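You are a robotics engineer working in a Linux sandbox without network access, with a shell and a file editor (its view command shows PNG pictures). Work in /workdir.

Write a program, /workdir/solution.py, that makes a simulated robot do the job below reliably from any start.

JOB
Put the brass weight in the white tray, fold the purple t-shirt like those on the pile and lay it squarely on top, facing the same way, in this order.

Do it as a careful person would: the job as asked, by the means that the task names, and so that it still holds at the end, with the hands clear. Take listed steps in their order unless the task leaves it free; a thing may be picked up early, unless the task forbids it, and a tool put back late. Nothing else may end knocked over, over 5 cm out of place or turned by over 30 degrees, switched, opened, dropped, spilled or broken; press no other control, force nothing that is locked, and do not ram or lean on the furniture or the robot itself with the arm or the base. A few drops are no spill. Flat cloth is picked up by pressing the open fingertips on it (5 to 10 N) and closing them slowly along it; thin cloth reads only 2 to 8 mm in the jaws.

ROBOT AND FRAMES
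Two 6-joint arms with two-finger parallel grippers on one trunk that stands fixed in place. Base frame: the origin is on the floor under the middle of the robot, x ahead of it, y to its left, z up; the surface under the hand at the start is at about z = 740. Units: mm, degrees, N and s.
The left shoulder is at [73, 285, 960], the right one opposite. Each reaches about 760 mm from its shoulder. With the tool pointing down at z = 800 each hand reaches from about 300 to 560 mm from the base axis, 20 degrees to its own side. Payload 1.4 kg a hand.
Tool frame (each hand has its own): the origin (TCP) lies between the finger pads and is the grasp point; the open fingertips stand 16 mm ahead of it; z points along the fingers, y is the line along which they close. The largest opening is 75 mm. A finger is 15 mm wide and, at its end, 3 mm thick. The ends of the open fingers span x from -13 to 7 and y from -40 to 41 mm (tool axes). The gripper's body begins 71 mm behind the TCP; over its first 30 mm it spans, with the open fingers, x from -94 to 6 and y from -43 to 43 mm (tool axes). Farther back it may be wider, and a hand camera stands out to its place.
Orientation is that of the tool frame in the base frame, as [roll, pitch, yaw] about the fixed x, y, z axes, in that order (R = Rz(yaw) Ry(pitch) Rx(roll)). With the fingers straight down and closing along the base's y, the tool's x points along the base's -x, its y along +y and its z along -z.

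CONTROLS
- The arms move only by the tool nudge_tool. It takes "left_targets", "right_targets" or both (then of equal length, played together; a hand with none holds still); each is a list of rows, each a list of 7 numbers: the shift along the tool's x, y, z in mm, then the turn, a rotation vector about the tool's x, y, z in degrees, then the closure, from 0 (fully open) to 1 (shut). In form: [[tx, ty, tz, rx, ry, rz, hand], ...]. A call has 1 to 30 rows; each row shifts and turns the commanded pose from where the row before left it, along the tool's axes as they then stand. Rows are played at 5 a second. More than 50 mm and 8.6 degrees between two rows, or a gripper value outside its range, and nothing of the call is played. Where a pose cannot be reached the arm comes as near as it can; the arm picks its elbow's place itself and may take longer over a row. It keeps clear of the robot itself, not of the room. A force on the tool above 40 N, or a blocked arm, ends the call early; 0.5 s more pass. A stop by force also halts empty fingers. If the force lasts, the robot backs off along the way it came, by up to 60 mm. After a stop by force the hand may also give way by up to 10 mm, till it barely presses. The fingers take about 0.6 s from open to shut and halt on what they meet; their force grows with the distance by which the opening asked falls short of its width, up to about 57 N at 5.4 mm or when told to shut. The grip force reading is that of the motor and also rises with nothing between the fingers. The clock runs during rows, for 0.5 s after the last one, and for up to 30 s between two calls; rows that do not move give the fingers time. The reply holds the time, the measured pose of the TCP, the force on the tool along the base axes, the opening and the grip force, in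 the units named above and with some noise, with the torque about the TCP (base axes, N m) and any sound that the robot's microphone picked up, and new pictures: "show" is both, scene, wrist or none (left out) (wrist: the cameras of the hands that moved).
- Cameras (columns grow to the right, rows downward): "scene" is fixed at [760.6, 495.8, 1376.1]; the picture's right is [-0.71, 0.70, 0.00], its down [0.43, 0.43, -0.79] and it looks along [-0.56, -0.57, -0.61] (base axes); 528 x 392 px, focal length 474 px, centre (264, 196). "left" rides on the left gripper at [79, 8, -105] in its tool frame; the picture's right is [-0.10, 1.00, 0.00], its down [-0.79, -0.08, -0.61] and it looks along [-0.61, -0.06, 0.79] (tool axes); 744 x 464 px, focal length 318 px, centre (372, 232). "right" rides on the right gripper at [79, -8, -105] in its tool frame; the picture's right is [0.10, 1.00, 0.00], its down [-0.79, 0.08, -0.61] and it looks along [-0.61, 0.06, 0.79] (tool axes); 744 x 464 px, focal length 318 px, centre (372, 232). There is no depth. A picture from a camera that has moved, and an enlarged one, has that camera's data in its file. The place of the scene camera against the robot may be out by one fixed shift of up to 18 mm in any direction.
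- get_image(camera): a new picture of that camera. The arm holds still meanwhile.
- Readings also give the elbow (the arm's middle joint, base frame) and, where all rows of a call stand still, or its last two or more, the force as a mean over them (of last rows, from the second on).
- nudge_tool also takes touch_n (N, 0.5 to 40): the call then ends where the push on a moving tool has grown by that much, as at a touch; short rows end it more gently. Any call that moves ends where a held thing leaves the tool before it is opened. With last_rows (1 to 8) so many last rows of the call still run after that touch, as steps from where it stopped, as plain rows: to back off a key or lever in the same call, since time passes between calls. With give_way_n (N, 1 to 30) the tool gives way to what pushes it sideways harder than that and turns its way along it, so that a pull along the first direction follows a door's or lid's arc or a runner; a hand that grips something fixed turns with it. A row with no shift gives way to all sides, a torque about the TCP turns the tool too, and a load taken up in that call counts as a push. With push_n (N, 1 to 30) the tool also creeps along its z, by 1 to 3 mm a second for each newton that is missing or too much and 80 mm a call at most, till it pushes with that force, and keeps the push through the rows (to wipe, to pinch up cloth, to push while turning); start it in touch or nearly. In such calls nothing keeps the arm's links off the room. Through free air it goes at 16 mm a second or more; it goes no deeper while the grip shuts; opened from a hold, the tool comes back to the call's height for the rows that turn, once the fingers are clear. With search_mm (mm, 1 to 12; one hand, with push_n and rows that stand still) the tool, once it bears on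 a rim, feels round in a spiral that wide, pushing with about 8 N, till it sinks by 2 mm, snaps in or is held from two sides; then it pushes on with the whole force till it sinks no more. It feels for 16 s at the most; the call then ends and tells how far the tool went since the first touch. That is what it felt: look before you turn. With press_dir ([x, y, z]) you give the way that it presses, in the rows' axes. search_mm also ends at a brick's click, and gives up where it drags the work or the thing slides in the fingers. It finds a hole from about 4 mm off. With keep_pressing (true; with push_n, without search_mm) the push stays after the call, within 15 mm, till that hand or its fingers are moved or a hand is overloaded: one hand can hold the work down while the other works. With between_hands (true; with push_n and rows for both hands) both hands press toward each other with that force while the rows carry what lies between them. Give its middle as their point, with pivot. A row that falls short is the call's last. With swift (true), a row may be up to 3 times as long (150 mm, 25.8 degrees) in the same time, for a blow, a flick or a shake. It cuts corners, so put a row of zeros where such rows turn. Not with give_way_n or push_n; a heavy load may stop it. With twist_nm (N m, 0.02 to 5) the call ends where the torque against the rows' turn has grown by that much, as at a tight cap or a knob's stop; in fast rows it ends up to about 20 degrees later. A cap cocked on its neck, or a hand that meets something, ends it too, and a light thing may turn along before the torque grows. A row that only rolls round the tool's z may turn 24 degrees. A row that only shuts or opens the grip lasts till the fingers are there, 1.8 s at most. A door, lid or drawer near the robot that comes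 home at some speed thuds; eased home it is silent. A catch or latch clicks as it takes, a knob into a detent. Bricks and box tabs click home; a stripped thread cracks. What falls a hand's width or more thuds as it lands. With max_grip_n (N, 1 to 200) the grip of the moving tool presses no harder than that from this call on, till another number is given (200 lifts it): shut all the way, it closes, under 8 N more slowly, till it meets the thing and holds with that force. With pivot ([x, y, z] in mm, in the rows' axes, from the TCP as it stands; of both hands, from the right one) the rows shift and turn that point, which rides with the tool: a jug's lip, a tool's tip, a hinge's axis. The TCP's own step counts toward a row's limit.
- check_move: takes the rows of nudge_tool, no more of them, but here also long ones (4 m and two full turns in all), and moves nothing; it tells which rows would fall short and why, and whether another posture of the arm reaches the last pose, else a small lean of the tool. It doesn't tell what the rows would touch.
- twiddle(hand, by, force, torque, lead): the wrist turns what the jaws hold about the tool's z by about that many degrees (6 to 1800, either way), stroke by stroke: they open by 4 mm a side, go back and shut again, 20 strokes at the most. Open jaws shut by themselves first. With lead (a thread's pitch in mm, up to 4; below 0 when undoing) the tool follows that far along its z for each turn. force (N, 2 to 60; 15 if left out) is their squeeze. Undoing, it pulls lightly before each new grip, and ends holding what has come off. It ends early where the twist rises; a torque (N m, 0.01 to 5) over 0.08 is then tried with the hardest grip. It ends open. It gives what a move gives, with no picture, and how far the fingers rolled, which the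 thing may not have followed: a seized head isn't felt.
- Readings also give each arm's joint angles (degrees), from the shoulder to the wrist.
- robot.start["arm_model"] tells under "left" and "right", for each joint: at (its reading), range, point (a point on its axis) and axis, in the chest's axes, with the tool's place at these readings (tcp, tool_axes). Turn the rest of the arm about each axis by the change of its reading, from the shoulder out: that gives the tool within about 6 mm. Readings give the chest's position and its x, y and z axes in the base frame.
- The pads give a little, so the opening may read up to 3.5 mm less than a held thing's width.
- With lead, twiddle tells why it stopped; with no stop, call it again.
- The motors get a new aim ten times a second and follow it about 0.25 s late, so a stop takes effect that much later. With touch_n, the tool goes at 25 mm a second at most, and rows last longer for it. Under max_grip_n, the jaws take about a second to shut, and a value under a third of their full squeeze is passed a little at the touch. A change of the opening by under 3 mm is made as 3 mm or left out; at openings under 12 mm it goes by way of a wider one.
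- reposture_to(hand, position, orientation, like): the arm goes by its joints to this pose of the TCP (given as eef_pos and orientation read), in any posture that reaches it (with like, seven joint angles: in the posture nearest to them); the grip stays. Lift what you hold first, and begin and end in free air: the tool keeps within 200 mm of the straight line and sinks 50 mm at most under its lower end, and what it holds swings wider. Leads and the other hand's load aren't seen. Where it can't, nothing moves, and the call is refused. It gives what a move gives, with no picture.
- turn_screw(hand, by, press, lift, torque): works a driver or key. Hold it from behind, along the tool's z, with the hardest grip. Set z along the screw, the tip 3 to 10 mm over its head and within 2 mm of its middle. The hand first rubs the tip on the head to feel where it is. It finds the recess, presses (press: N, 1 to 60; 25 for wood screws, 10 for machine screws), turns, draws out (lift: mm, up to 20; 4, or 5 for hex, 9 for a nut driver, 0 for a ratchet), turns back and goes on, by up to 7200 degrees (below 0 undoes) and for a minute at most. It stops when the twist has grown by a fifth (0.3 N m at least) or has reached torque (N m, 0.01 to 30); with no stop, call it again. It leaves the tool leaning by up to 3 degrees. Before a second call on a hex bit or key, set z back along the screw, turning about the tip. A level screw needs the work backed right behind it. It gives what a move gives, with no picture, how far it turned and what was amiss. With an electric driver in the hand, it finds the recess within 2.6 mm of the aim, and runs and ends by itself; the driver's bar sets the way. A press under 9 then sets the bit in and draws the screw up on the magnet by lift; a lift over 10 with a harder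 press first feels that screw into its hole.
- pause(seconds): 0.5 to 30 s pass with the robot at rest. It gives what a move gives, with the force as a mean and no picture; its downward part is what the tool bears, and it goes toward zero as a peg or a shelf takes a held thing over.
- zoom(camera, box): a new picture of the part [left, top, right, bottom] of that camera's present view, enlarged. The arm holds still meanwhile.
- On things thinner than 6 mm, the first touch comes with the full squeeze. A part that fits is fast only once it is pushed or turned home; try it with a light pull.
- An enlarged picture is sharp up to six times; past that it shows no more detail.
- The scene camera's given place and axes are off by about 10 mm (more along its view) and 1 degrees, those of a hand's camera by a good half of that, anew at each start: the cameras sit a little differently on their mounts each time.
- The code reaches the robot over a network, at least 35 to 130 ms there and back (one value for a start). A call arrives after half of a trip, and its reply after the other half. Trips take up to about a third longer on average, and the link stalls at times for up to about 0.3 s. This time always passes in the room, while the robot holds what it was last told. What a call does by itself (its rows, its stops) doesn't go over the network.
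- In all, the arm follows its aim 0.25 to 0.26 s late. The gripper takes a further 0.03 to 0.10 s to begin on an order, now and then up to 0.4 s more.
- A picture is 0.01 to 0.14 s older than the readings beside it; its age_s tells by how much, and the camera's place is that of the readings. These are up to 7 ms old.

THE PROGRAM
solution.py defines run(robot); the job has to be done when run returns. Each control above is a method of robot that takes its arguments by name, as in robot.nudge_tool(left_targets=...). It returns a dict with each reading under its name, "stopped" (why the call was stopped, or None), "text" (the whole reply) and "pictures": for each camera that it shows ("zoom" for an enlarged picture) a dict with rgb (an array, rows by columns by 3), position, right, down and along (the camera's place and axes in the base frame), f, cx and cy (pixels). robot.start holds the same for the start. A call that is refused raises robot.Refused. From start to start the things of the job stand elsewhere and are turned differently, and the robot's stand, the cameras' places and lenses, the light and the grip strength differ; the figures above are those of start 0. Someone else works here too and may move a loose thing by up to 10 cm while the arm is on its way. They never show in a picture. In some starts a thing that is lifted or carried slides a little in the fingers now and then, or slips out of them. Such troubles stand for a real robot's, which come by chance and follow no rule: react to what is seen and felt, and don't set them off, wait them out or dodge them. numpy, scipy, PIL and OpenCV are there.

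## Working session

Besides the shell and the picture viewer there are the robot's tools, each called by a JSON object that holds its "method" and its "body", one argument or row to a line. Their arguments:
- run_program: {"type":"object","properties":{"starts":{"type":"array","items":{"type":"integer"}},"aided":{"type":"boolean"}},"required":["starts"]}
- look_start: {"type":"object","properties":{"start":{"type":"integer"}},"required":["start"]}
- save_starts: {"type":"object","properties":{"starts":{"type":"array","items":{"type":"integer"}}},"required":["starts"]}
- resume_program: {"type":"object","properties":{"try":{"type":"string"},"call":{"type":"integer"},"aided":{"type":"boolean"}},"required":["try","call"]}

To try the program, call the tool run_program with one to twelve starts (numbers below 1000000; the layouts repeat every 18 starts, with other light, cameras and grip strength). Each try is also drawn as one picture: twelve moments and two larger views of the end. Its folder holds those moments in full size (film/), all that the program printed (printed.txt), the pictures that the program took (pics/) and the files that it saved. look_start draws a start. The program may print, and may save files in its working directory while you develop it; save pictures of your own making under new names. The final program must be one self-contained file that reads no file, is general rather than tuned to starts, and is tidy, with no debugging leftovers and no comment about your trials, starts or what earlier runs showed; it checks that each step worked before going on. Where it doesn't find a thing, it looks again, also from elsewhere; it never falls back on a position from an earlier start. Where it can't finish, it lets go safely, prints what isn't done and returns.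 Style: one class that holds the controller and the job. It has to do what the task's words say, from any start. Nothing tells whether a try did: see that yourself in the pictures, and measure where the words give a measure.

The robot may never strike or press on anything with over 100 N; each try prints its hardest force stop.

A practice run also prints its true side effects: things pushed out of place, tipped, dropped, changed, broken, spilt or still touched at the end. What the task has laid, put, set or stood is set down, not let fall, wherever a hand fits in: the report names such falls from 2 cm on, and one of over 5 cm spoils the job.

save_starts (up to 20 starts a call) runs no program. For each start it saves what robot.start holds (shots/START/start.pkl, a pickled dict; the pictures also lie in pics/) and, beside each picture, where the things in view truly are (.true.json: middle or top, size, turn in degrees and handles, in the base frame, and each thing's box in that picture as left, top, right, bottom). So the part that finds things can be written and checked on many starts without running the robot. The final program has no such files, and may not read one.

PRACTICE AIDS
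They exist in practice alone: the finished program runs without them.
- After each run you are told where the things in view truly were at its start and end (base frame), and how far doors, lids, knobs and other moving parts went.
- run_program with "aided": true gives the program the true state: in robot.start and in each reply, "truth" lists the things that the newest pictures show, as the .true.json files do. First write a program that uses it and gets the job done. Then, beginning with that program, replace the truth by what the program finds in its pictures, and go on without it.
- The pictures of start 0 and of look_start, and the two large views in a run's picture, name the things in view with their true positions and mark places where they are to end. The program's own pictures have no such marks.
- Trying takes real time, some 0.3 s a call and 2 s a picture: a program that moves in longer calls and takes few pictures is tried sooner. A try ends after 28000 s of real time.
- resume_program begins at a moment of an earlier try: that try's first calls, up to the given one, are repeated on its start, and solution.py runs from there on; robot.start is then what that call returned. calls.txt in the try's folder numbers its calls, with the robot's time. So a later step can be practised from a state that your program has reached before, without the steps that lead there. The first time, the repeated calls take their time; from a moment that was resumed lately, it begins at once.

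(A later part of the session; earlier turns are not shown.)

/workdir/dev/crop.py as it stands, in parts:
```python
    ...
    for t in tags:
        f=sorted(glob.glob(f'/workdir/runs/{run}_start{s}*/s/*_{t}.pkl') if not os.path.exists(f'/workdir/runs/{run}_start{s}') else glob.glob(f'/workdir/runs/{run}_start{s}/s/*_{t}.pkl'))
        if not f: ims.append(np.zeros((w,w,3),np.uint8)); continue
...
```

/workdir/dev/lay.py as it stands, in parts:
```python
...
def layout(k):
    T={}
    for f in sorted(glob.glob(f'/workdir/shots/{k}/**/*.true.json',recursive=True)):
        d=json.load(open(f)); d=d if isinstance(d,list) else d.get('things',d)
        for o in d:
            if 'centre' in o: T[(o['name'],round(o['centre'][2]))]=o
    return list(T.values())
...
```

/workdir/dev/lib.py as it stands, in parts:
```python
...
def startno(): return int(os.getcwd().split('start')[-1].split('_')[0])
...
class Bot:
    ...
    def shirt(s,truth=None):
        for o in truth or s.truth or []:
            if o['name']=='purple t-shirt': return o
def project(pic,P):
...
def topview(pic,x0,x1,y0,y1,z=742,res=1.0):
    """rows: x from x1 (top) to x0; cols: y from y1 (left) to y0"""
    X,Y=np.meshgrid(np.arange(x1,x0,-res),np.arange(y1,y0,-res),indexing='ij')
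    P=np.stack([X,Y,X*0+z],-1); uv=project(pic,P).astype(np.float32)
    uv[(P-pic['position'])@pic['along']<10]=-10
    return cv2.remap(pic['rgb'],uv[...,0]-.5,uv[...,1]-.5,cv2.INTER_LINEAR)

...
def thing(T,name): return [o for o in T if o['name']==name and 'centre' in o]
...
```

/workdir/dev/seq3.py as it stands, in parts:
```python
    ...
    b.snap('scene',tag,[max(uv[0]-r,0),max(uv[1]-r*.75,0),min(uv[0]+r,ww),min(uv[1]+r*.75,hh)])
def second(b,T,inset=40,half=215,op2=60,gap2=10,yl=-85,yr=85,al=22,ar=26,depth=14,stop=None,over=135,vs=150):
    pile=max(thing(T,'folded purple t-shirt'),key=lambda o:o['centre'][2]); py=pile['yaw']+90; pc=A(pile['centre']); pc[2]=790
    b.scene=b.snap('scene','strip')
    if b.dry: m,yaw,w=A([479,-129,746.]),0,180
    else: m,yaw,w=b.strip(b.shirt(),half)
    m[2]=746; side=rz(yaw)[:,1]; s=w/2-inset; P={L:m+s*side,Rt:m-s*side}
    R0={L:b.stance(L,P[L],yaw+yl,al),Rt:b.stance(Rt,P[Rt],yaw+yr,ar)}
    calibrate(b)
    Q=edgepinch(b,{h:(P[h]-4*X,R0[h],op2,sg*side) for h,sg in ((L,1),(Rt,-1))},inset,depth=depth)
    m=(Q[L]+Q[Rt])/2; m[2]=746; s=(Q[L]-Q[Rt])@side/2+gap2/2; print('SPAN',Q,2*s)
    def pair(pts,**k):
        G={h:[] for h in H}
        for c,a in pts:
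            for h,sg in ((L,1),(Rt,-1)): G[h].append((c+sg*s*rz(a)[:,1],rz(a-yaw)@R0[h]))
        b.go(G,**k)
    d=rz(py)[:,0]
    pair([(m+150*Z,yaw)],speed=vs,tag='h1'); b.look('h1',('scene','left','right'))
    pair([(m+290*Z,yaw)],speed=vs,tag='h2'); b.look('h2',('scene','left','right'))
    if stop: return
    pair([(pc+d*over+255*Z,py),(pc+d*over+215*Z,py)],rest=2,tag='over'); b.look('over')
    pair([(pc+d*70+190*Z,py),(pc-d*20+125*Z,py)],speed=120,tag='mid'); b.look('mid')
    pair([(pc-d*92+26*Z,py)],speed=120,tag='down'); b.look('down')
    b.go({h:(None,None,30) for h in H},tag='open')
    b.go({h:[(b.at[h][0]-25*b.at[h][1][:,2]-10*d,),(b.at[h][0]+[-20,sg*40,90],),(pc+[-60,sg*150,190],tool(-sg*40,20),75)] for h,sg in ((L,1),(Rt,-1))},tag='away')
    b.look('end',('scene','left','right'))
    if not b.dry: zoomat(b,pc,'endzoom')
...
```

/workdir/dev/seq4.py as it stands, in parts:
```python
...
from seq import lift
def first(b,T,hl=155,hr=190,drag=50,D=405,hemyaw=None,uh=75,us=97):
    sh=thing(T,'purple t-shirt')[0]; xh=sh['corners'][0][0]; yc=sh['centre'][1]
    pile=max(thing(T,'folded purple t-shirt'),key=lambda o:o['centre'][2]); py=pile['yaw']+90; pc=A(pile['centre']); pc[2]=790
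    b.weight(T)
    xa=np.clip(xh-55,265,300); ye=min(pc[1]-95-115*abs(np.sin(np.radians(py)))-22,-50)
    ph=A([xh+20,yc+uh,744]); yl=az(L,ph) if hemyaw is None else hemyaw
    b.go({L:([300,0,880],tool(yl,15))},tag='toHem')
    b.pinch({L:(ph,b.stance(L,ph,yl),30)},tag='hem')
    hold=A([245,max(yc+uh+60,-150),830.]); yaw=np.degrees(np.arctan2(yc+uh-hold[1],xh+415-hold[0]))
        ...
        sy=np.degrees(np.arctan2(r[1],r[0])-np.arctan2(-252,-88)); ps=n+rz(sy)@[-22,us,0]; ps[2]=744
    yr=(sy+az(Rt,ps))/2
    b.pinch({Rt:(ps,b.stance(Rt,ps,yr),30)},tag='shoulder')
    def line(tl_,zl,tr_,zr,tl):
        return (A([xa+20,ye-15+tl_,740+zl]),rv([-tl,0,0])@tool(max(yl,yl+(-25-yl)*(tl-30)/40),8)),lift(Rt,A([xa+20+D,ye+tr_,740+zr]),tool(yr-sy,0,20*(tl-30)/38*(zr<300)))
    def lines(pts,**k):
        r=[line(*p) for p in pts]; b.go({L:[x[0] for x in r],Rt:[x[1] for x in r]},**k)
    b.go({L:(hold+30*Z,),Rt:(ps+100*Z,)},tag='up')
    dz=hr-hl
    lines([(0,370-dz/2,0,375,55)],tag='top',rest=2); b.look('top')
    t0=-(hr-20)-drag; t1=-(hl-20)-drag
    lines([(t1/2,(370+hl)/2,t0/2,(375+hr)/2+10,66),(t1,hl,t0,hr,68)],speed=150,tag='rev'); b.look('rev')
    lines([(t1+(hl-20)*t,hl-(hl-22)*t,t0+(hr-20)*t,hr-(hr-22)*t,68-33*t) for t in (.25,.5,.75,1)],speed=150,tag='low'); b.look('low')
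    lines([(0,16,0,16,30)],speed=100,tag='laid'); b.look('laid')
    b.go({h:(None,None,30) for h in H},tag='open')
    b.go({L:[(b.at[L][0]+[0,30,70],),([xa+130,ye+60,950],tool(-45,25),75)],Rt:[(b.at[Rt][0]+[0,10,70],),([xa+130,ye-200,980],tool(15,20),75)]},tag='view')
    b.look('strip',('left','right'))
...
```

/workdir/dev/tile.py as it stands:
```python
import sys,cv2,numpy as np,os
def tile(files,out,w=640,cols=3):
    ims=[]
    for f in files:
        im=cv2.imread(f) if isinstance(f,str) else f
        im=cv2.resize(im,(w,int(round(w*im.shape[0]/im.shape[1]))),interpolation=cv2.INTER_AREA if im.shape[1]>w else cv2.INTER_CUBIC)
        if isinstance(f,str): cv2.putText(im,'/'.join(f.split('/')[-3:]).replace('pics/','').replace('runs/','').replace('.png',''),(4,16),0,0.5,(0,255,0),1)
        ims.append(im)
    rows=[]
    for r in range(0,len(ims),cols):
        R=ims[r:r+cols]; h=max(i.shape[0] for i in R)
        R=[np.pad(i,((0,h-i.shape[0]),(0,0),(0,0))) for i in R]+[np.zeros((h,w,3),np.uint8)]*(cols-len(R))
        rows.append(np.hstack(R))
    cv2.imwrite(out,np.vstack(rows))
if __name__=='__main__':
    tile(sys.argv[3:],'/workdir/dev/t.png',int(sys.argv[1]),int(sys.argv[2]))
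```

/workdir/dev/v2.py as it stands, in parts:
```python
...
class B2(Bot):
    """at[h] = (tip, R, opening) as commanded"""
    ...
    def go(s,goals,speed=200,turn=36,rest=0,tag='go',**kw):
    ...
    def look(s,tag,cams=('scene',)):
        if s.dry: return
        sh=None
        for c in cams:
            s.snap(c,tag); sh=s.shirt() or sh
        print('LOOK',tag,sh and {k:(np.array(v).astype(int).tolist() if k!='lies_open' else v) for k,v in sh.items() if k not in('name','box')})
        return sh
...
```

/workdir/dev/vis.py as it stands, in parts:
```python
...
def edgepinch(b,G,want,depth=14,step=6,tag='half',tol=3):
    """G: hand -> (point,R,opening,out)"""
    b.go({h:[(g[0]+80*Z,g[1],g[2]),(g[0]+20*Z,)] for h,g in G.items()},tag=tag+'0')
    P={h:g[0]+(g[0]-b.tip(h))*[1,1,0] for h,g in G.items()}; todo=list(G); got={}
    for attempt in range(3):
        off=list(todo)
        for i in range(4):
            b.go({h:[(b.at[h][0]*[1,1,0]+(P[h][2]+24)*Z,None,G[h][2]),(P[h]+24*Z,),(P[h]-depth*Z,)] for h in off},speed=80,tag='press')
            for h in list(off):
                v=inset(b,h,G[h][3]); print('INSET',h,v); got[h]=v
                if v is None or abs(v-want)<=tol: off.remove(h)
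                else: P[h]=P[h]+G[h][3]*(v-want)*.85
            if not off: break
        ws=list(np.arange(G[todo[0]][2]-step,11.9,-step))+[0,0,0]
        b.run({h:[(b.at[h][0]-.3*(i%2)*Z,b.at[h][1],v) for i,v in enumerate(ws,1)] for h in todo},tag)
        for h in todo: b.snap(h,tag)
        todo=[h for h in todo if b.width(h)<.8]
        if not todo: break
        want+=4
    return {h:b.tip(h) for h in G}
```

View /workdir/dev/t.png

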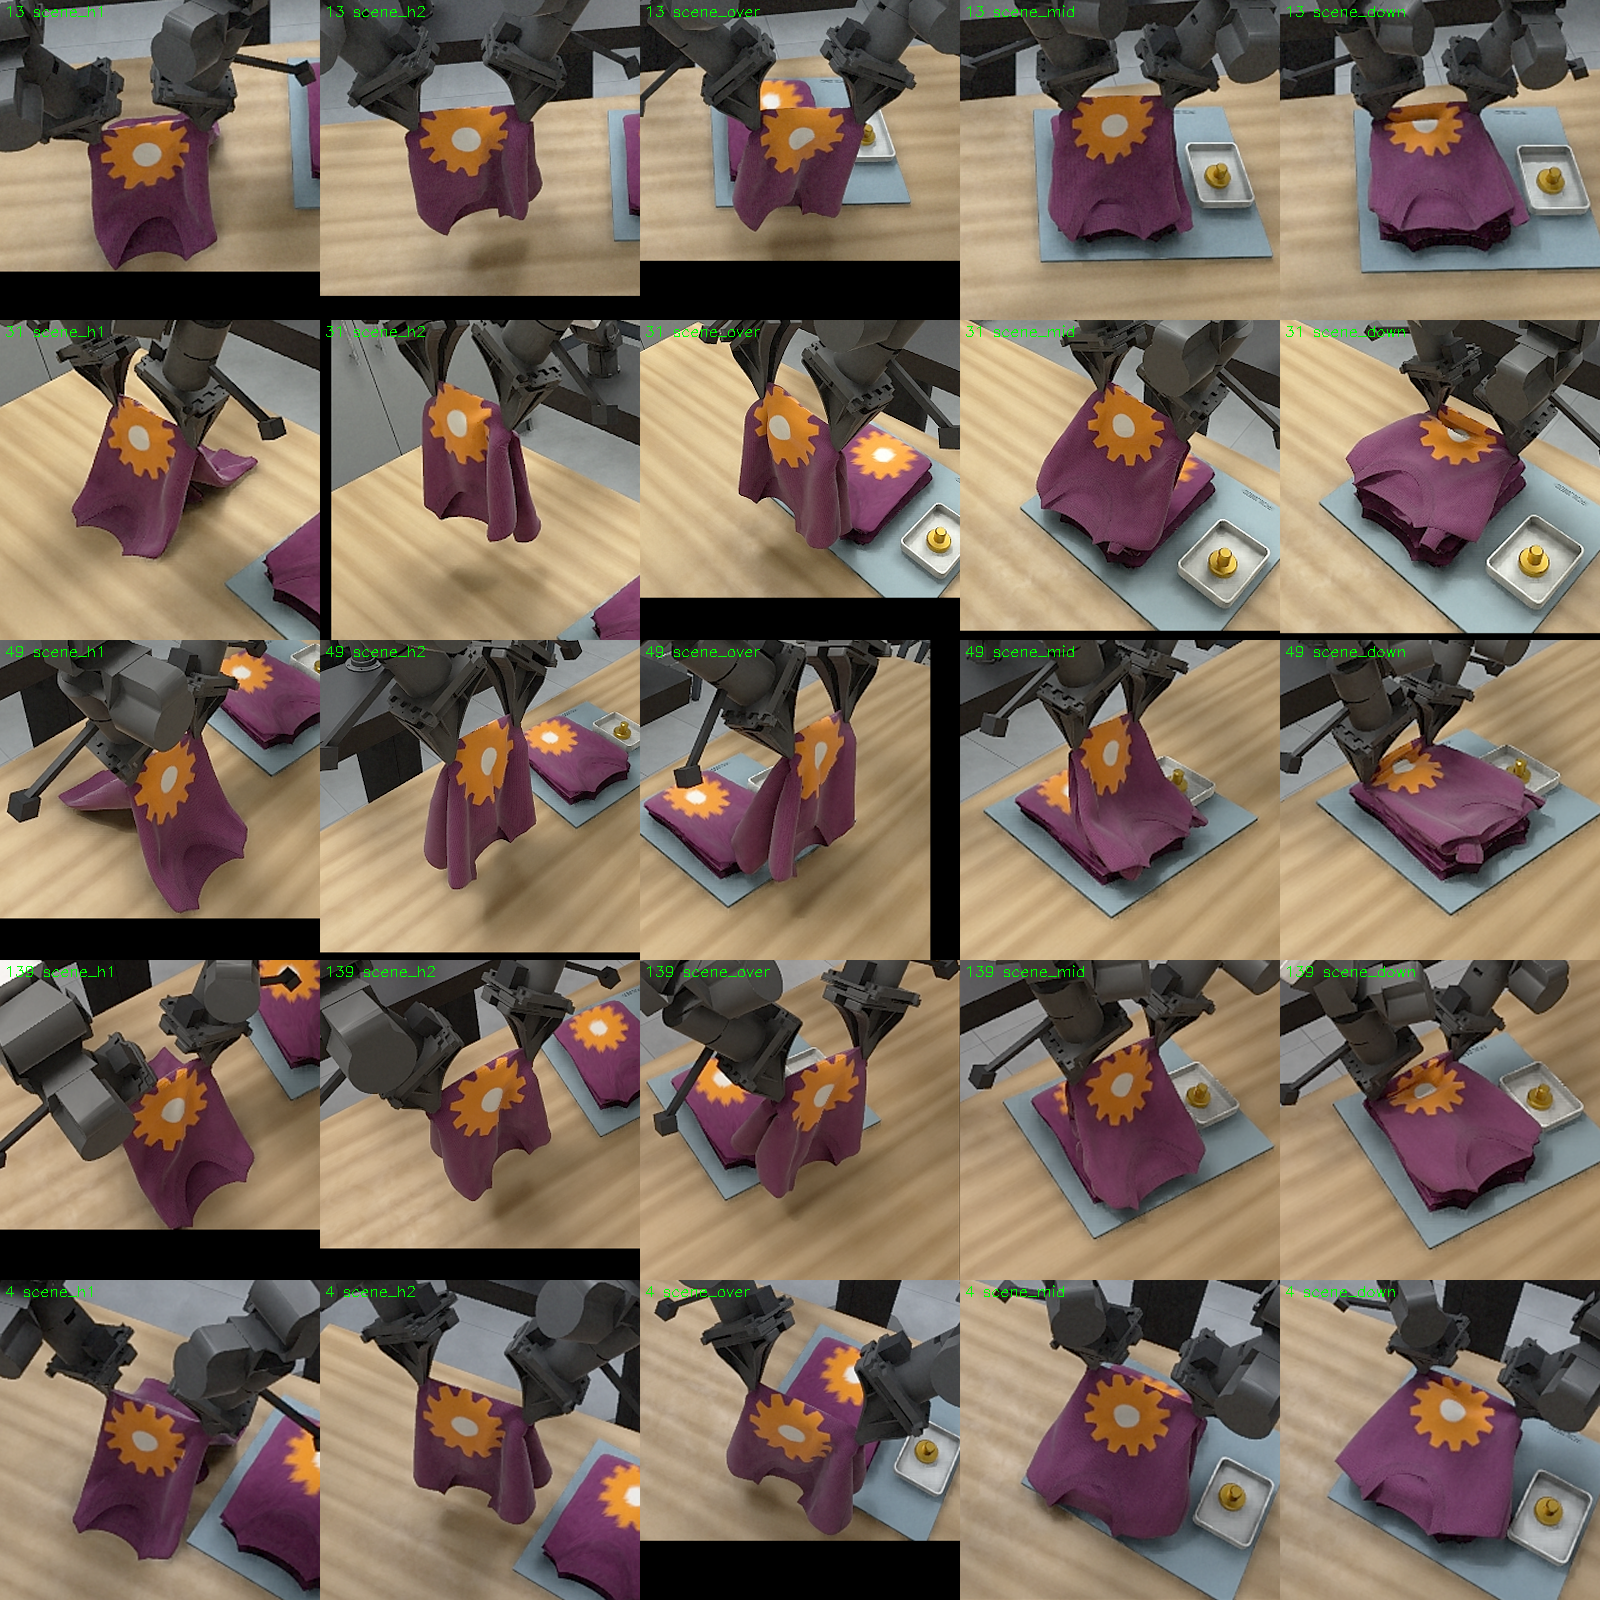

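```bash
cd /workdir && cat > dev/tv.py <<'EOF'
import sys,glob; sys.path.insert(0,'/workdir/dev')
from lib import *
from tile import tile
# tv.py "run:start ..." "tags" z W cols
ims=[]; z=float(sys.argv[3]); hw,hl=(150,260) if z<770 else (170,170)
for rs in sys.argv[1].split():
    run,s=rs.split(':')
    for t in sys.argv[2].split():
        f=sorted(glob.glob(f'/workdir/runs/{run}_start{s}/s/*_{t}.pkl'))
        if not f: ims.append(np.zeros((2*hl,2*hw,3),np.uint8)); continue
        d=pickle.load(open(f[-1],'rb')); sh=thing(d['truth'] or [],'purple t-shirt'); c=np.array(sh[0]['centre'] if sh else [450,0,800.]).round()
        im=topview(d['pic'],c[0]-hl,c[0]+hl,c[1]-hw,c[1]+hw,z)[:,:,::-1]
        im=(255*(im/255)**.7).astype(np.uint8).copy(); cv2.putText(im,f'{rs} {t}',(4,16),0,.5,(0,255,0),1)
        for k in(-95,95): im[::6,hw+k]=(0,255,0)
        ims.append(im)
n=int(sys.argv[4]); ims+=[ims[0]*0]*(-len(ims)%n)
cv2.imwrite('/workdir/dev/t.png',np.vstack([np.hstack(ims[i:i+n]) for i in range(0,len(ims),n)]))
EOF
python dev/tv.py "011:13 011:31 011:139 012:13 012:139 008:31 008:13 008:49 008:4 008:5" "right_strip" 746 5; head -qn1 runs/008_start{31,13,49,4,5}/log.txt
```

```text
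{'style': 1, 'hemyaw': -10, 'D': 412}
{'style': 0}
{'style': 2, 'hemyaw': -10, 'hr': 180}
{'style': 1, 'op2': 45}
{'style': 1, 'th': -5}
```

View /workdir/dev/t.png

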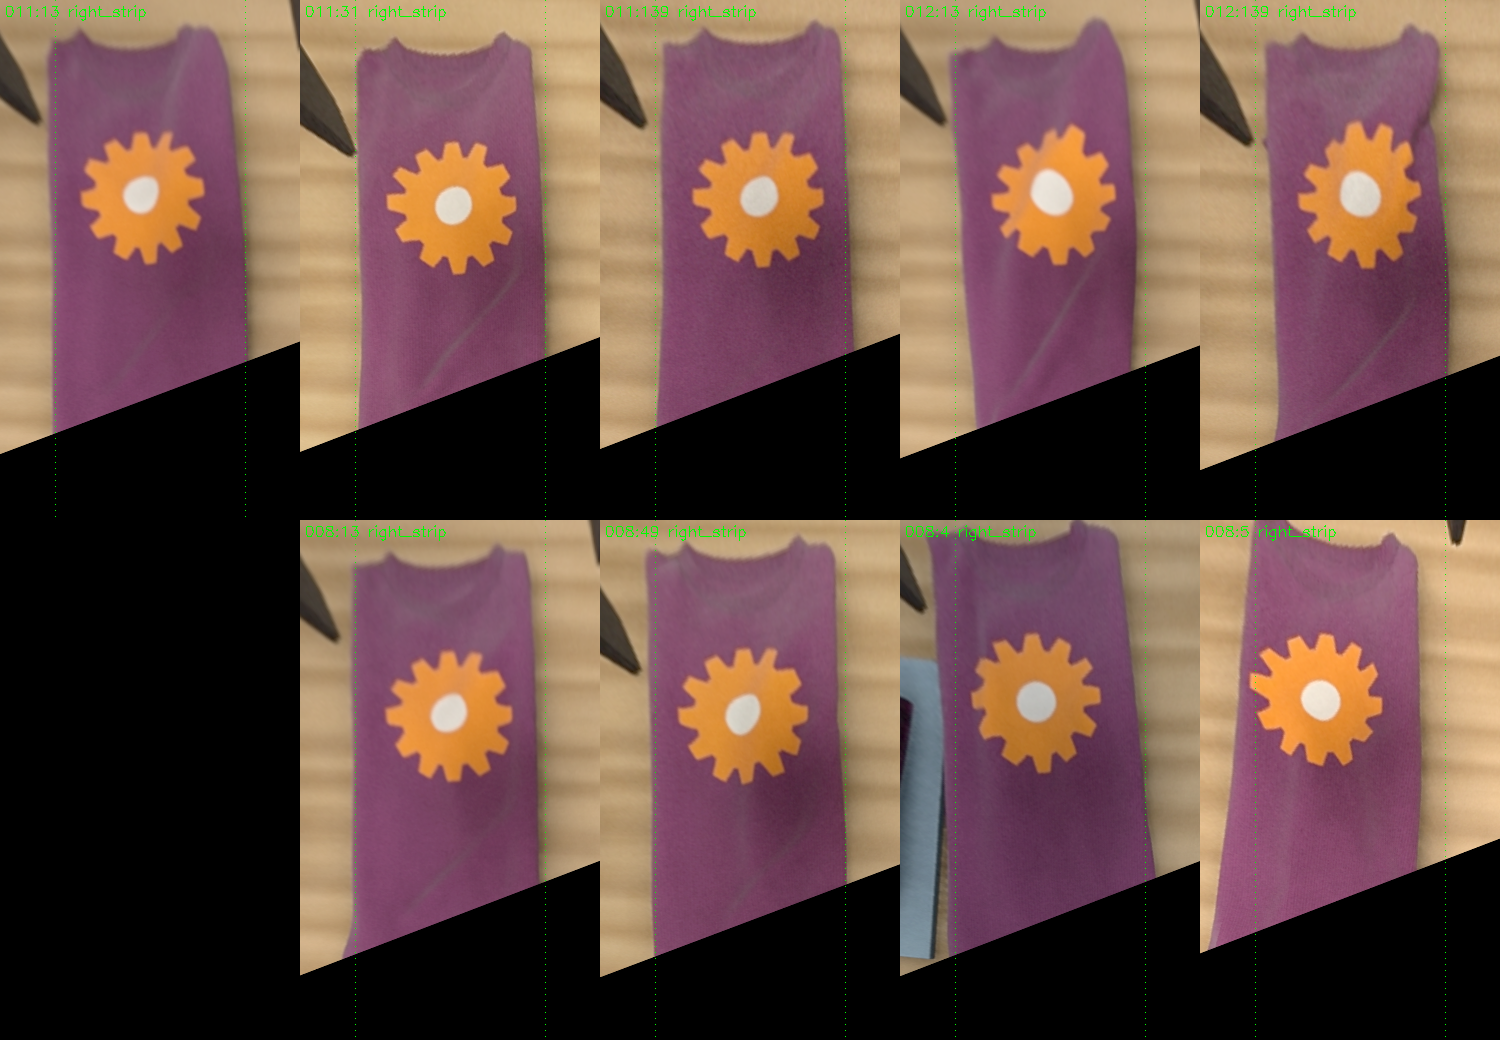

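```bash
cd /workdir && d=runs/011_start139/s; e=runs/012_start13/s; python dev/tile.py 500 3 $d/022_left_ins.png $d/024_left_ins.png $d/026_left_half.png $d/023_right_ins.png $d/025_right_ins.png $d/027_right_half.png $d/032_left_h2.png $d/033_right_h2.png $d/038_left_end.png
```

```text
(no output)
```

View /workdir/dev/t.png

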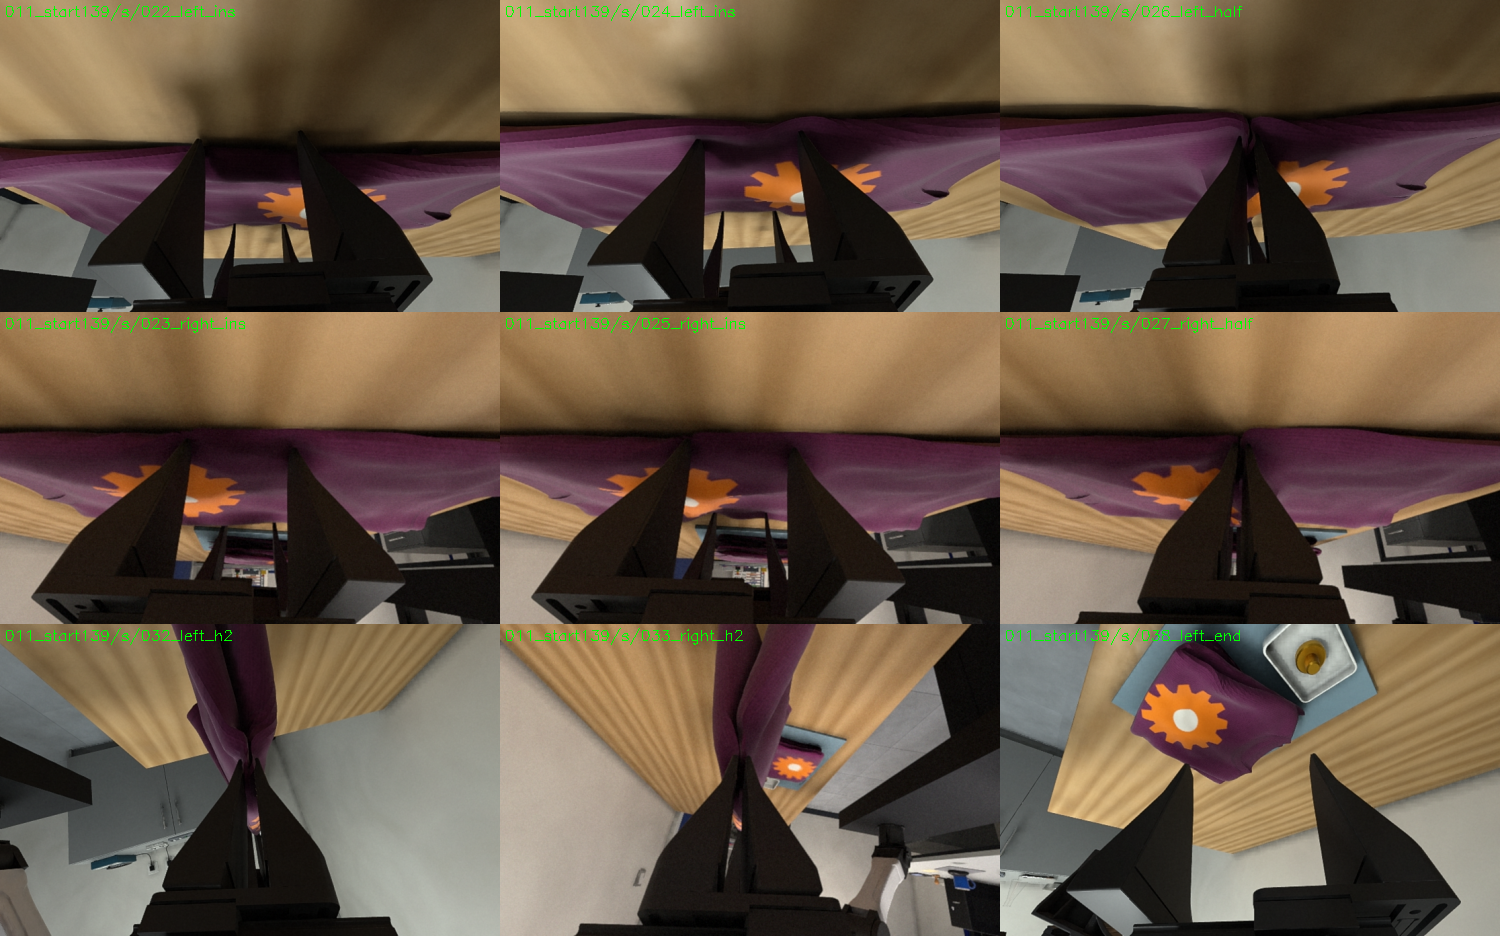

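```bash
cd /workdir && python - <<'EOF'
s=open('dev/seq4.py').read()
a=s.index("    dz=hr-hl"); b=s.index("    b.go({h:(None,None,30) for h in H},tag='open')")
s=s[:a]+'''    dz=hr-hl
    lines([(0,372-dz,0,372,55)],tag='top',rest=2); b.look('top')
    t0=-hr-er; t1=-hl-el
    lines([(t1/2,(372-dz+hl)/2+10,t0/2,(372+hr)/2+10,66),(t1,hl,t0,hr,68)],speed=150,tag='rev'); b.look('rev')
    lines([(t1*(1-t),16+(hl-16)*(1-t),t0*(1-t),16+(hr-16)*(1-t),68-38*t) for t in (.25,.5,.75,1)],speed=150,tag='laid')
'''+s[b:]
s=s.replace("hl=155,hr=190,drag=50,D=405,hemyaw=None,uh=75,us=97","hl=155,hr=190,el=25,er=25,D=405,hemyaw=None,uh=60,us=90").replace("ye-15+tl_","ye-(us-uh)+tl_")
open('dev/seq4.py','w').write(s)
s=open('dev/seq3.py').read()
s=s.replace("over=135,vs=150)","over=135,vs=150,roll=0,land='J')").replace("P={L:m+s*side,Rt:m-s*side}","P={L:m+(s-12)*side,Rt:m-s*side}")
s=s.replace("G[h].append((c+sg*s*rz(a)[:,1],rz(a-yaw)@R0[h]))","G[h].append((c+sg*s*rz(a)[:,1],rz(a)@rv([-sg*roll*(c[2]>850),0,0])@rz(-yaw)@R0[h]))")
s=s.replace("tag='h1'); b.look('h1',('scene','left','right'))","tag='h1')").replace("b.look('h2',('scene','left','right'))","b.look('h2')")
s=s.replace("pair([(pc+d*over+255*Z,py),(pc+d*over+215*Z,py)]","if land=='D': over=165\n    pair([(pc+d*over+255*Z,py),(pc+d*over+215*Z,py)]")
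s=s.replace("pair([(pc+d*70+190*Z,py),(pc-d*20+125*Z,py)]","pair([(pc+d*x+z*Z,py) for x,z in dict(J=[(70,190),(-20,125)],A=[(70,207),(10,190),(-45,150),(-80,95)],D=[(150,180),(60,140),(-20,85)],S=[(110,170),(10,85)])[land]]")
open('dev/seq3.py','w').write(s)
s=open('dev/vis.py').read()
s=s.replace("speed=80,tag='press'","speed=55,tag='press'").replace("(P[h]+24*Z,),","(P[h]+24*Z,),(P[h]+14*Z,),(P[h]+6*Z,),(P[h]-2*Z,),")
open('dev/vis.py','w').write(s)
EOF
cat > solution.py <<'EOF'
import sys; sys.path.insert(0,'/workdir/dev')
from seq4 import *
a=dict(hemyaw=-25,uh=60,hl=155); c=dict(uh=50,hl=150)
V={13:(a,{}),31:(c,dict(inset=4,op2=70)),49:(a,dict(roll=30)),67:(c,dict(gap2=36)),85:(a,dict(land='A')),103:(c,dict(land='D')),139:(c,dict(land='S')),175:(a,dict(inset=4,op2=70,gap2=34)),
121:(c,dict(roll=30,inset=6,op2=70)),157:(c,dict(land='A',inset=6,gap2=32))}
@guard
def run(robot):
    v=V[startno()]; print(v); b=B2(robot)
    from lay import layout
    T=layout(startno()%18)
    first(b,T,**v[0]); second(b,T,**{**dict(inset=10,op2=60,gap2=24),**v[1]})
EOF
```

```text
(no output)
```

{"method": "run_program", "body": {
  "starts": [13,31,49,67,85,103,121,139,157,175],
  "aided": true
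}}

```text
start 13: the program ran to its end; ended at 101 s after 62 calls; force stops 0; side effects: none; picture: runs/013_start13/film.png
truly, at the start (base frame, mm): brass weight middle [324.0, -23.0, 757.0], turned 72.0 degrees; white tray top [469.0, 348.0, 752.0], turned 84.0 degrees; purple t-shirt middle [529.0, -255.0, 742.0], its own corners (two of the hem, then the upper outer ends) [[298.0, -88.0, 742.0], [298.0, -421.0, 742.0], [644.0, -507.0, 743.0], [644.0, -3.0, 743.0]], the middle of its top edge [732.0, -255.0, 742.0], 100% lying open; folded purple t-shirt middle [445.0, 177.0, 779.0], turned -95.0 degrees; folded purple t-shirt middle [455.0, 175.0, 758.0], turned -98.0 degrees; shirt pile board middle [448.0, 231.0, 744.0], turned -96.0 degrees; white tray middle [469.0, 348.0, 759.0], turned -96.0 degrees
truly, at the end (base frame, mm): brass weight middle [472.0, 346.0, 769.0], turned 129.0 degrees; white tray top [469.0, 348.0, 752.0], turned 84.0 degrees; purple t-shirt middle [444.0, 175.0, 801.0], its own corners (two of the hem, then the upper outer ends) [[560.0, 234.0, 800.0], [541.0, 115.0, 796.0], [502.0, 197.0, 795.0], [522.0, 157.0, 797.0]], the middle of its top edge [547.0, 166.0, 797.0], 29% lying open; white tray middle [469.0, 348.0, 759.0], turned -96.0 degrees; folded purple t-shirt middle [445.0, 177.0, 779.0], turned -95.0 degrees; shirt pile board middle [448.0, 231.0, 744.0], turned -96.0 degrees; folded purple t-shirt middle [455.0, 175.0, 758.0], turned -98.0 degrees

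start 31: the program ran to its end; ended at 88 s after 64 calls; force stops 0; side effects: none; picture: runs/013_start31/film.png
truly, at the start (base frame, mm): brass weight middle [324.0, -23.0, 757.0], turned 72.0 degrees; white tray top [469.0, 348.0, 752.0], turned 84.0 degrees; purple t-shirt middle [529.0, -255.0, 742.0], its own corners (two of the hem, then the upper outer ends) [[298.0, -88.0, 742.0], [298.0, -421.0, 742.0], [644.0, -507.0, 743.0], [644.0, -3.0, 743.0]], the middle of its top edge [732.0, -255.0, 742.0], 100% lying open; folded purple t-shirt middle [445.0, 177.0, 779.0], turned -95.0 degrees; folded purple t-shirt middle [455.0, 175.0, 758.0], turned -98.0 degrees; shirt pile board middle [448.0, 231.0, 744.0], turned -96.0 degrees; white tray middle [469.0, 348.0, 759.0], turned -96.0 degrees
truly, at the end (base frame, mm): brass weight middle [472.0, 350.0, 769.0], turned 128.0 degrees; white tray top [469.0, 348.0, 752.0], turned 84.0 degrees; purple t-shirt middle [451.0, 175.0, 801.0], its own corners (two of the hem, then the upper outer ends) [[551.0, 214.0, 798.0], [525.0, 81.0, 797.0], [524.0, 129.0, 795.0], [541.0, 185.0, 794.0]], the middle of its top edge [567.0, 189.0, 793.0], 32% lying open; white tray middle [469.0, 348.0, 759.0], turned -96.0 degrees; folded purple t-shirt middle [445.0, 177.0, 779.0], turned -95.0 degrees; shirt pile board middle [448.0, 231.0, 744.0], turned -96.0 degrees; folded purple t-shirt middle [455.0, 175.0, 758.0], turned -98.0 degrees

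start 49: the program ran to its end; ended at 9 s after 5 calls; force stops 0; side effects: none; picture: runs/013_start49/film.png
truly, at the start (base frame, mm): brass weight middle [324.0, -23.0, 757.0], turned 72.0 degrees; white tray top [469.0, 348.0, 752.0], turned 84.0 degrees; purple t-shirt middle [529.0, -255.0, 742.0], its own corners (two of the hem, then the upper outer ends) [[298.0, -88.0, 742.0], [298.0, -421.0, 742.0], [644.0, -507.0, 743.0], [644.0, -3.0, 743.0]], the middle of its top edge [732.0, -255.0, 742.0], 100% lying open; folded purple t-shirt middle [445.0, 177.0, 779.0], turned -95.0 degrees; folded purple t-shirt middle [455.0, 175.0, 758.0], turned -98.0 degrees; shirt pile board middle [448.0, 231.0, 744.0], turned -96.0 degrees; white tray middle [469.0, 348.0, 759.0], turned -96.0 degrees
truly, at the end (base frame, mm): brass weight middle [378.0, 107.0, 806.0], turned 90.0 degrees; white tray top [469.0, 348.0, 752.0], turned 84.0 degrees; purple t-shirt middle [529.0, -255.0, 742.0], its own corners (two of the hem, then the upper outer ends) [[298.0, -88.0, 742.0], [298.0, -421.0, 742.0], [644.0, -507.0, 743.0], [644.0, -3.0, 743.0]], the middle of its top edge [732.0, -255.0, 742.0], 100% lying open; folded purple t-shirt middle [447.0, 178.0, 779.0], turned -95.0 degrees; folded purple t-shirt middle [455.0, 175.0, 758.0], turned -98.0 degrees; shirt pile board middle [448.0, 231.0, 744.0], turned -96.0 degrees; white tray middle [469.0, 348.0, 759.0], turned -96.0 degrees

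start 67: the program ran to its end; ended at 99 s after 67 calls; force stops 0; side effects: none; picture: runs/013_start67/film.png
truly, at the start (base frame, mm): brass weight middle [324.0, -23.0, 757.0], turned 72.0 degrees; white tray top [469.0, 348.0, 752.0], turned 84.0 degrees; purple t-shirt middle [529.0, -255.0, 742.0], its own corners (two of the hem, then the upper outer ends) [[298.0, -88.0, 742.0], [298.0, -421.0, 742.0], [644.0, -507.0, 743.0], [644.0, -3.0, 743.0]], the middle of its top edge [732.0, -255.0, 742.0], 100% lying open; folded purple t-shirt middle [445.0, 177.0, 779.0], turned -95.0 degrees; folded purple t-shirt middle [455.0, 175.0, 758.0], turned -98.0 degrees; shirt pile board middle [448.0, 231.0, 744.0], turned -96.0 degrees; white tray middle [469.0, 348.0, 759.0], turned -96.0 degrees
truly, at the end (base frame, mm): brass weight middle [473.0, 347.0, 769.0], turned 129.0 degrees; white tray top [469.0, 348.0, 752.0], turned 84.0 degrees; purple t-shirt middle [441.0, 178.0, 803.0], its own corners (two of the hem, then the upper outer ends) [[546.0, 204.0, 802.0], [524.0, 86.0, 802.0], [494.0, 179.0, 799.0], [520.0, 165.0, 796.0]], the middle of its top edge [548.0, 175.0, 796.0], 29% lying open; white tray middle [469.0, 348.0, 759.0], turned -96.0 degrees; folded purple t-shirt middle [445.0, 177.0, 779.0], turned -95.0 degrees; shirt pile board middle [448.0, 231.0, 744.0], turned -96.0 degrees; folded purple t-shirt middle [455.0, 175.0, 758.0], turned -98.0 degrees

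start 85: the program ran to its end; ended at 86 s after 66 calls; force stops 0; side effects: none; picture: runs/013_start85/film.png
truly, at the start (base frame, mm): brass weight middle [324.0, -23.0, 757.0], turned 72.0 degrees; white tray top [469.0, 348.0, 752.0], turned 84.0 degrees; purple t-shirt middle [529.0, -255.0, 742.0], its own corners (two of the hem, then the upper outer ends) [[298.0, -88.0, 742.0], [298.0, -421.0, 742.0], [644.0, -507.0, 743.0], [644.0, -2.0, 743.0]], the middle of its top edge [732.0, -255.0, 742.0], 100% lying open; folded purple t-shirt middle [445.0, 177.0, 779.0], turned -95.0 degrees; folded purple t-shirt middle [455.0, 175.0, 758.0], turned -98.0 degrees; shirt pile board middle [448.0, 232.0, 744.0], turned -96.0 degrees; white tray middle [469.0, 348.0, 759.0], turned -96.0 degrees
truly, at the end (base frame, mm): brass weight middle [472.0, 342.0, 769.0], turned 127.0 degrees; white tray top [469.0, 348.0, 752.0], turned 84.0 degrees; purple t-shirt middle [405.0, 178.0, 801.0], its own corners (two of the hem, then the upper outer ends) [[506.0, 227.0, 791.0], [495.0, 106.0, 797.0], [466.0, 151.0, 796.0], [485.0, 196.0, 796.0]], the middle of its top edge [514.0, 167.0, 791.0], 29% lying open; white tray middle [469.0, 348.0, 759.0], turned -96.0 degrees; folded purple t-shirt middle [445.0, 177.0, 779.0], turned -95.0 degrees; shirt pile board middle [448.0, 232.0, 744.0], turned -96.0 degrees; folded purple t-shirt middle [455.0, 175.0, 758.0], turned -98.0 degrees

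start 103: the program ran to its end; ended at 93 s after 66 calls; force stops 0; side effects: none; picture: runs/013_start103/film.png
truly, at the start (base frame, mm): brass weight middle [324.0, -23.0, 757.0], turned 72.0 degrees; white tray top [469.0, 348.0, 752.0], turned 84.0 degrees; purple t-shirt middle [529.0, -255.0, 742.0], its own corners (two of the hem, then the upper outer ends) [[298.0, -88.0, 742.0], [298.0, -421.0, 742.0], [644.0, -507.0, 743.0], [644.0, -3.0, 743.0]], the middle of its top edge [732.0, -255.0, 742.0], 100% lying open; folded purple t-shirt middle [445.0, 177.0, 779.0], turned -95.0 degrees; folded purple t-shirt middle [455.0, 175.0, 758.0], turned -98.0 degrees; shirt pile board middle [448.0, 231.0, 744.0], turned -96.0 degrees; white tray middle [469.0, 348.0, 759.0], turned -96.0 degrees
truly, at the end (base frame, mm): brass weight middle [472.0, 348.0, 769.0], turned 129.0 degrees; white tray top [469.0, 348.0, 752.0], turned 84.0 degrees; purple t-shirt middle [445.0, 174.0, 801.0], its own corners (two of the hem, then the upper outer ends) [[555.0, 216.0, 800.0], [535.0, 141.0, 800.0], [505.0, 200.0, 799.0], [522.0, 150.0, 802.0]], the middle of its top edge [550.0, 171.0, 799.0], 29% lying open; white tray middle [469.0, 348.0, 759.0], turned -96.0 degrees; folded purple t-shirt middle [445.0, 177.0, 779.0], turned -95.0 degrees; shirt pile board middle [448.0, 231.0, 744.0], turned -96.0 degrees; folded purple t-shirt middle [455.0, 175.0, 758.0], turned -98.0 degrees

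start 121: the program ran to its end; ended at 51 s after 28 calls; force stops 0; side effects: demo tee is still touched; picture: runs/013_start121/film.png
truly, at the start (base frame, mm): brass weight middle [324.0, -23.0, 757.0], turned 72.0 degrees; white tray top [469.0, 348.0, 752.0], turned 84.0 degrees; purple t-shirt middle [529.0, -255.0, 742.0], its own corners (two of the hem, then the upper outer ends) [[298.0, -88.0, 742.0], [298.0, -421.0, 742.0], [644.0, -507.0, 743.0], [644.0, -3.0, 743.0]], the middle of its top edge [732.0, -255.0, 742.0], 100% lying open; folded purple t-shirt middle [445.0, 177.0, 779.0], turned -95.0 degrees; folded purple t-shirt middle [455.0, 175.0, 758.0], turned -98.0 degrees; shirt pile board middle [448.0, 231.0, 744.0], turned -96.0 degrees; white tray middle [469.0, 348.0, 759.0], turned -96.0 degrees
truly, at the end (base frame, mm): brass weight middle [472.0, 349.0, 769.0], turned 128.0 degrees; white tray top [469.0, 348.0, 752.0], turned 84.0 degrees; purple t-shirt middle [504.0, -145.0, 748.0], its own corners (two of the hem, then the upper outer ends) [[281.0, -151.0, 751.0], [285.0, -209.0, 742.0], [604.0, -68.0, 741.0], [638.0, -205.0, 754.0]], the middle of its top edge [696.0, -127.0, 742.0], 47% lying open; folded purple t-shirt middle [445.0, 177.0, 779.0], turned -95.0 degrees; folded purple t-shirt middle [455.0, 175.0, 758.0], turned -98.0 degrees; shirt pile board middle [448.0, 231.0, 744.0], turned -96.0 degrees

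start 139: the program ran to its end; ended at 49 s after 27 calls; force stops 0; side effects: demo tee is still touched; picture: runs/013_start139/film.png
truly, at the start (base frame, mm): brass weight middle [324.0, -23.0, 757.0], turned 72.0 degrees; white tray top [469.0, 348.0, 752.0], turned 84.0 degrees; purple t-shirt middle [529.0, -255.0, 742.0], its own corners (two of the hem, then the upper outer ends) [[298.0, -88.0, 742.0], [298.0, -421.0, 742.0], [644.0, -507.0, 743.0], [644.0, -3.0, 743.0]], the middle of its top edge [732.0, -255.0, 742.0], 100% lying open; folded purple t-shirt middle [445.0, 177.0, 779.0], turned -95.0 degrees; folded purple t-shirt middle [455.0, 175.0, 758.0], turned -98.0 degrees; shirt pile board middle [448.0, 231.0, 744.0], turned -96.0 degrees; white tray middle [469.0, 348.0, 759.0], turned -96.0 degrees
truly, at the end (base frame, mm): brass weight middle [471.0, 347.0, 769.0], turned 128.0 degrees; white tray top [469.0, 348.0, 752.0], turned 84.0 degrees; purple t-shirt middle [504.0, -230.0, 764.0], its own corners (two of the hem, then the upper outer ends) [[299.0, -232.0, 777.0], [322.0, -159.0, 742.0], [596.0, -120.0, 742.0], [620.0, -214.0, 760.0]], the middle of its top edge [693.0, -303.0, 751.0], 45% lying open

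start 157: the program ran to its end; ended at 42 s after 28 calls; force stops 0; side effects: demo tee is still touched; picture: runs/013_start157/film.png
truly, at the start (base frame, mm): brass weight middle [324.0, -23.0, 757.0], turned 72.0 degrees; white tray top [469.0, 348.0, 752.0], turned 84.0 degrees; purple t-shirt middle [529.0, -255.0, 742.0], its own corners (two of the hem, then the upper outer ends) [[298.0, -88.0, 742.0], [298.0, -421.0, 742.0], [644.0, -507.0, 743.0], [644.0, -3.0, 743.0]], the middle of its top edge [732.0, -255.0, 742.0], 100% lying open; folded purple t-shirt middle [445.0, 177.0, 779.0], turned -95.0 degrees; folded purple t-shirt middle [455.0, 175.0, 758.0], turned -98.0 degrees; shirt pile board middle [448.0, 231.0, 744.0], turned -96.0 degrees; white tray middle [469.0, 348.0, 759.0], turned -96.0 degrees
truly, at the end (base frame, mm): brass weight middle [471.0, 346.0, 769.0], turned 128.0 degrees; white tray top [469.0, 348.0, 752.0], turned 84.0 degrees; purple t-shirt middle [345.0, -144.0, 754.0], its own corners (two of the hem, then the upper outer ends) [[266.0, -159.0, 755.0], [252.0, -113.0, 758.0], [328.0, -322.0, 752.0], [370.0, 31.0, 741.0]], the middle of its top edge [517.0, -169.0, 743.0], 47% lying open; folded purple t-shirt middle [445.0, 177.0, 779.0], turned -95.0 degrees; folded purple t-shirt middle [455.0, 175.0, 758.0], turned -98.0 degrees; shirt pile board middle [448.0, 231.0, 744.0], turned -96.0 degrees

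start 175: the program ran to its end; ended at 98 s after 62 calls; force stops 0; side effects: none; picture: runs/013_start175/film.png
truly, at the start (base frame, mm): brass weight middle [324.0, -23.0, 757.0], turned 72.0 degrees; white tray top [469.0, 348.0, 752.0], turned 84.0 degrees; purple t-shirt middle [529.0, -255.0, 742.0], its own corners (two of the hem, then the upper outer ends) [[298.0, -88.0, 742.0], [298.0, -421.0, 742.0], [644.0, -507.0, 743.0], [644.0, -3.0, 743.0]], the middle of its top edge [732.0, -255.0, 742.0], 100% lying open; folded purple t-shirt middle [445.0, 177.0, 779.0], turned -95.0 degrees; folded purple t-shirt middle [455.0, 175.0, 758.0], turned -98.0 degrees; shirt pile board middle [448.0, 231.0, 744.0], turned -96.0 degrees; white tray middle [469.0, 348.0, 759.0], turned -96.0 degrees
truly, at the end (base frame, mm): brass weight middle [474.0, 348.0, 769.0], turned 130.0 degrees; white tray top [469.0, 348.0, 752.0], turned 84.0 degrees; purple t-shirt middle [445.0, 178.0, 801.0], its own corners (two of the hem, then the upper outer ends) [[556.0, 234.0, 801.0], [535.0, 105.0, 795.0], [528.0, 139.0, 797.0], [518.0, 173.0, 795.0]], the middle of its top edge [552.0, 203.0, 802.0], 30% lying open; white tray middle [469.0, 348.0, 759.0], turned -96.0 degrees; folded purple t-shirt middle [445.0, 177.0, 779.0], turned -95.0 degrees; shirt pile board middle [448.0, 231.0, 744.0], turned -96.0 degrees; folded purple t-shirt middle [455.0, 175.0, 758.0], turned -98.0 degrees
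```

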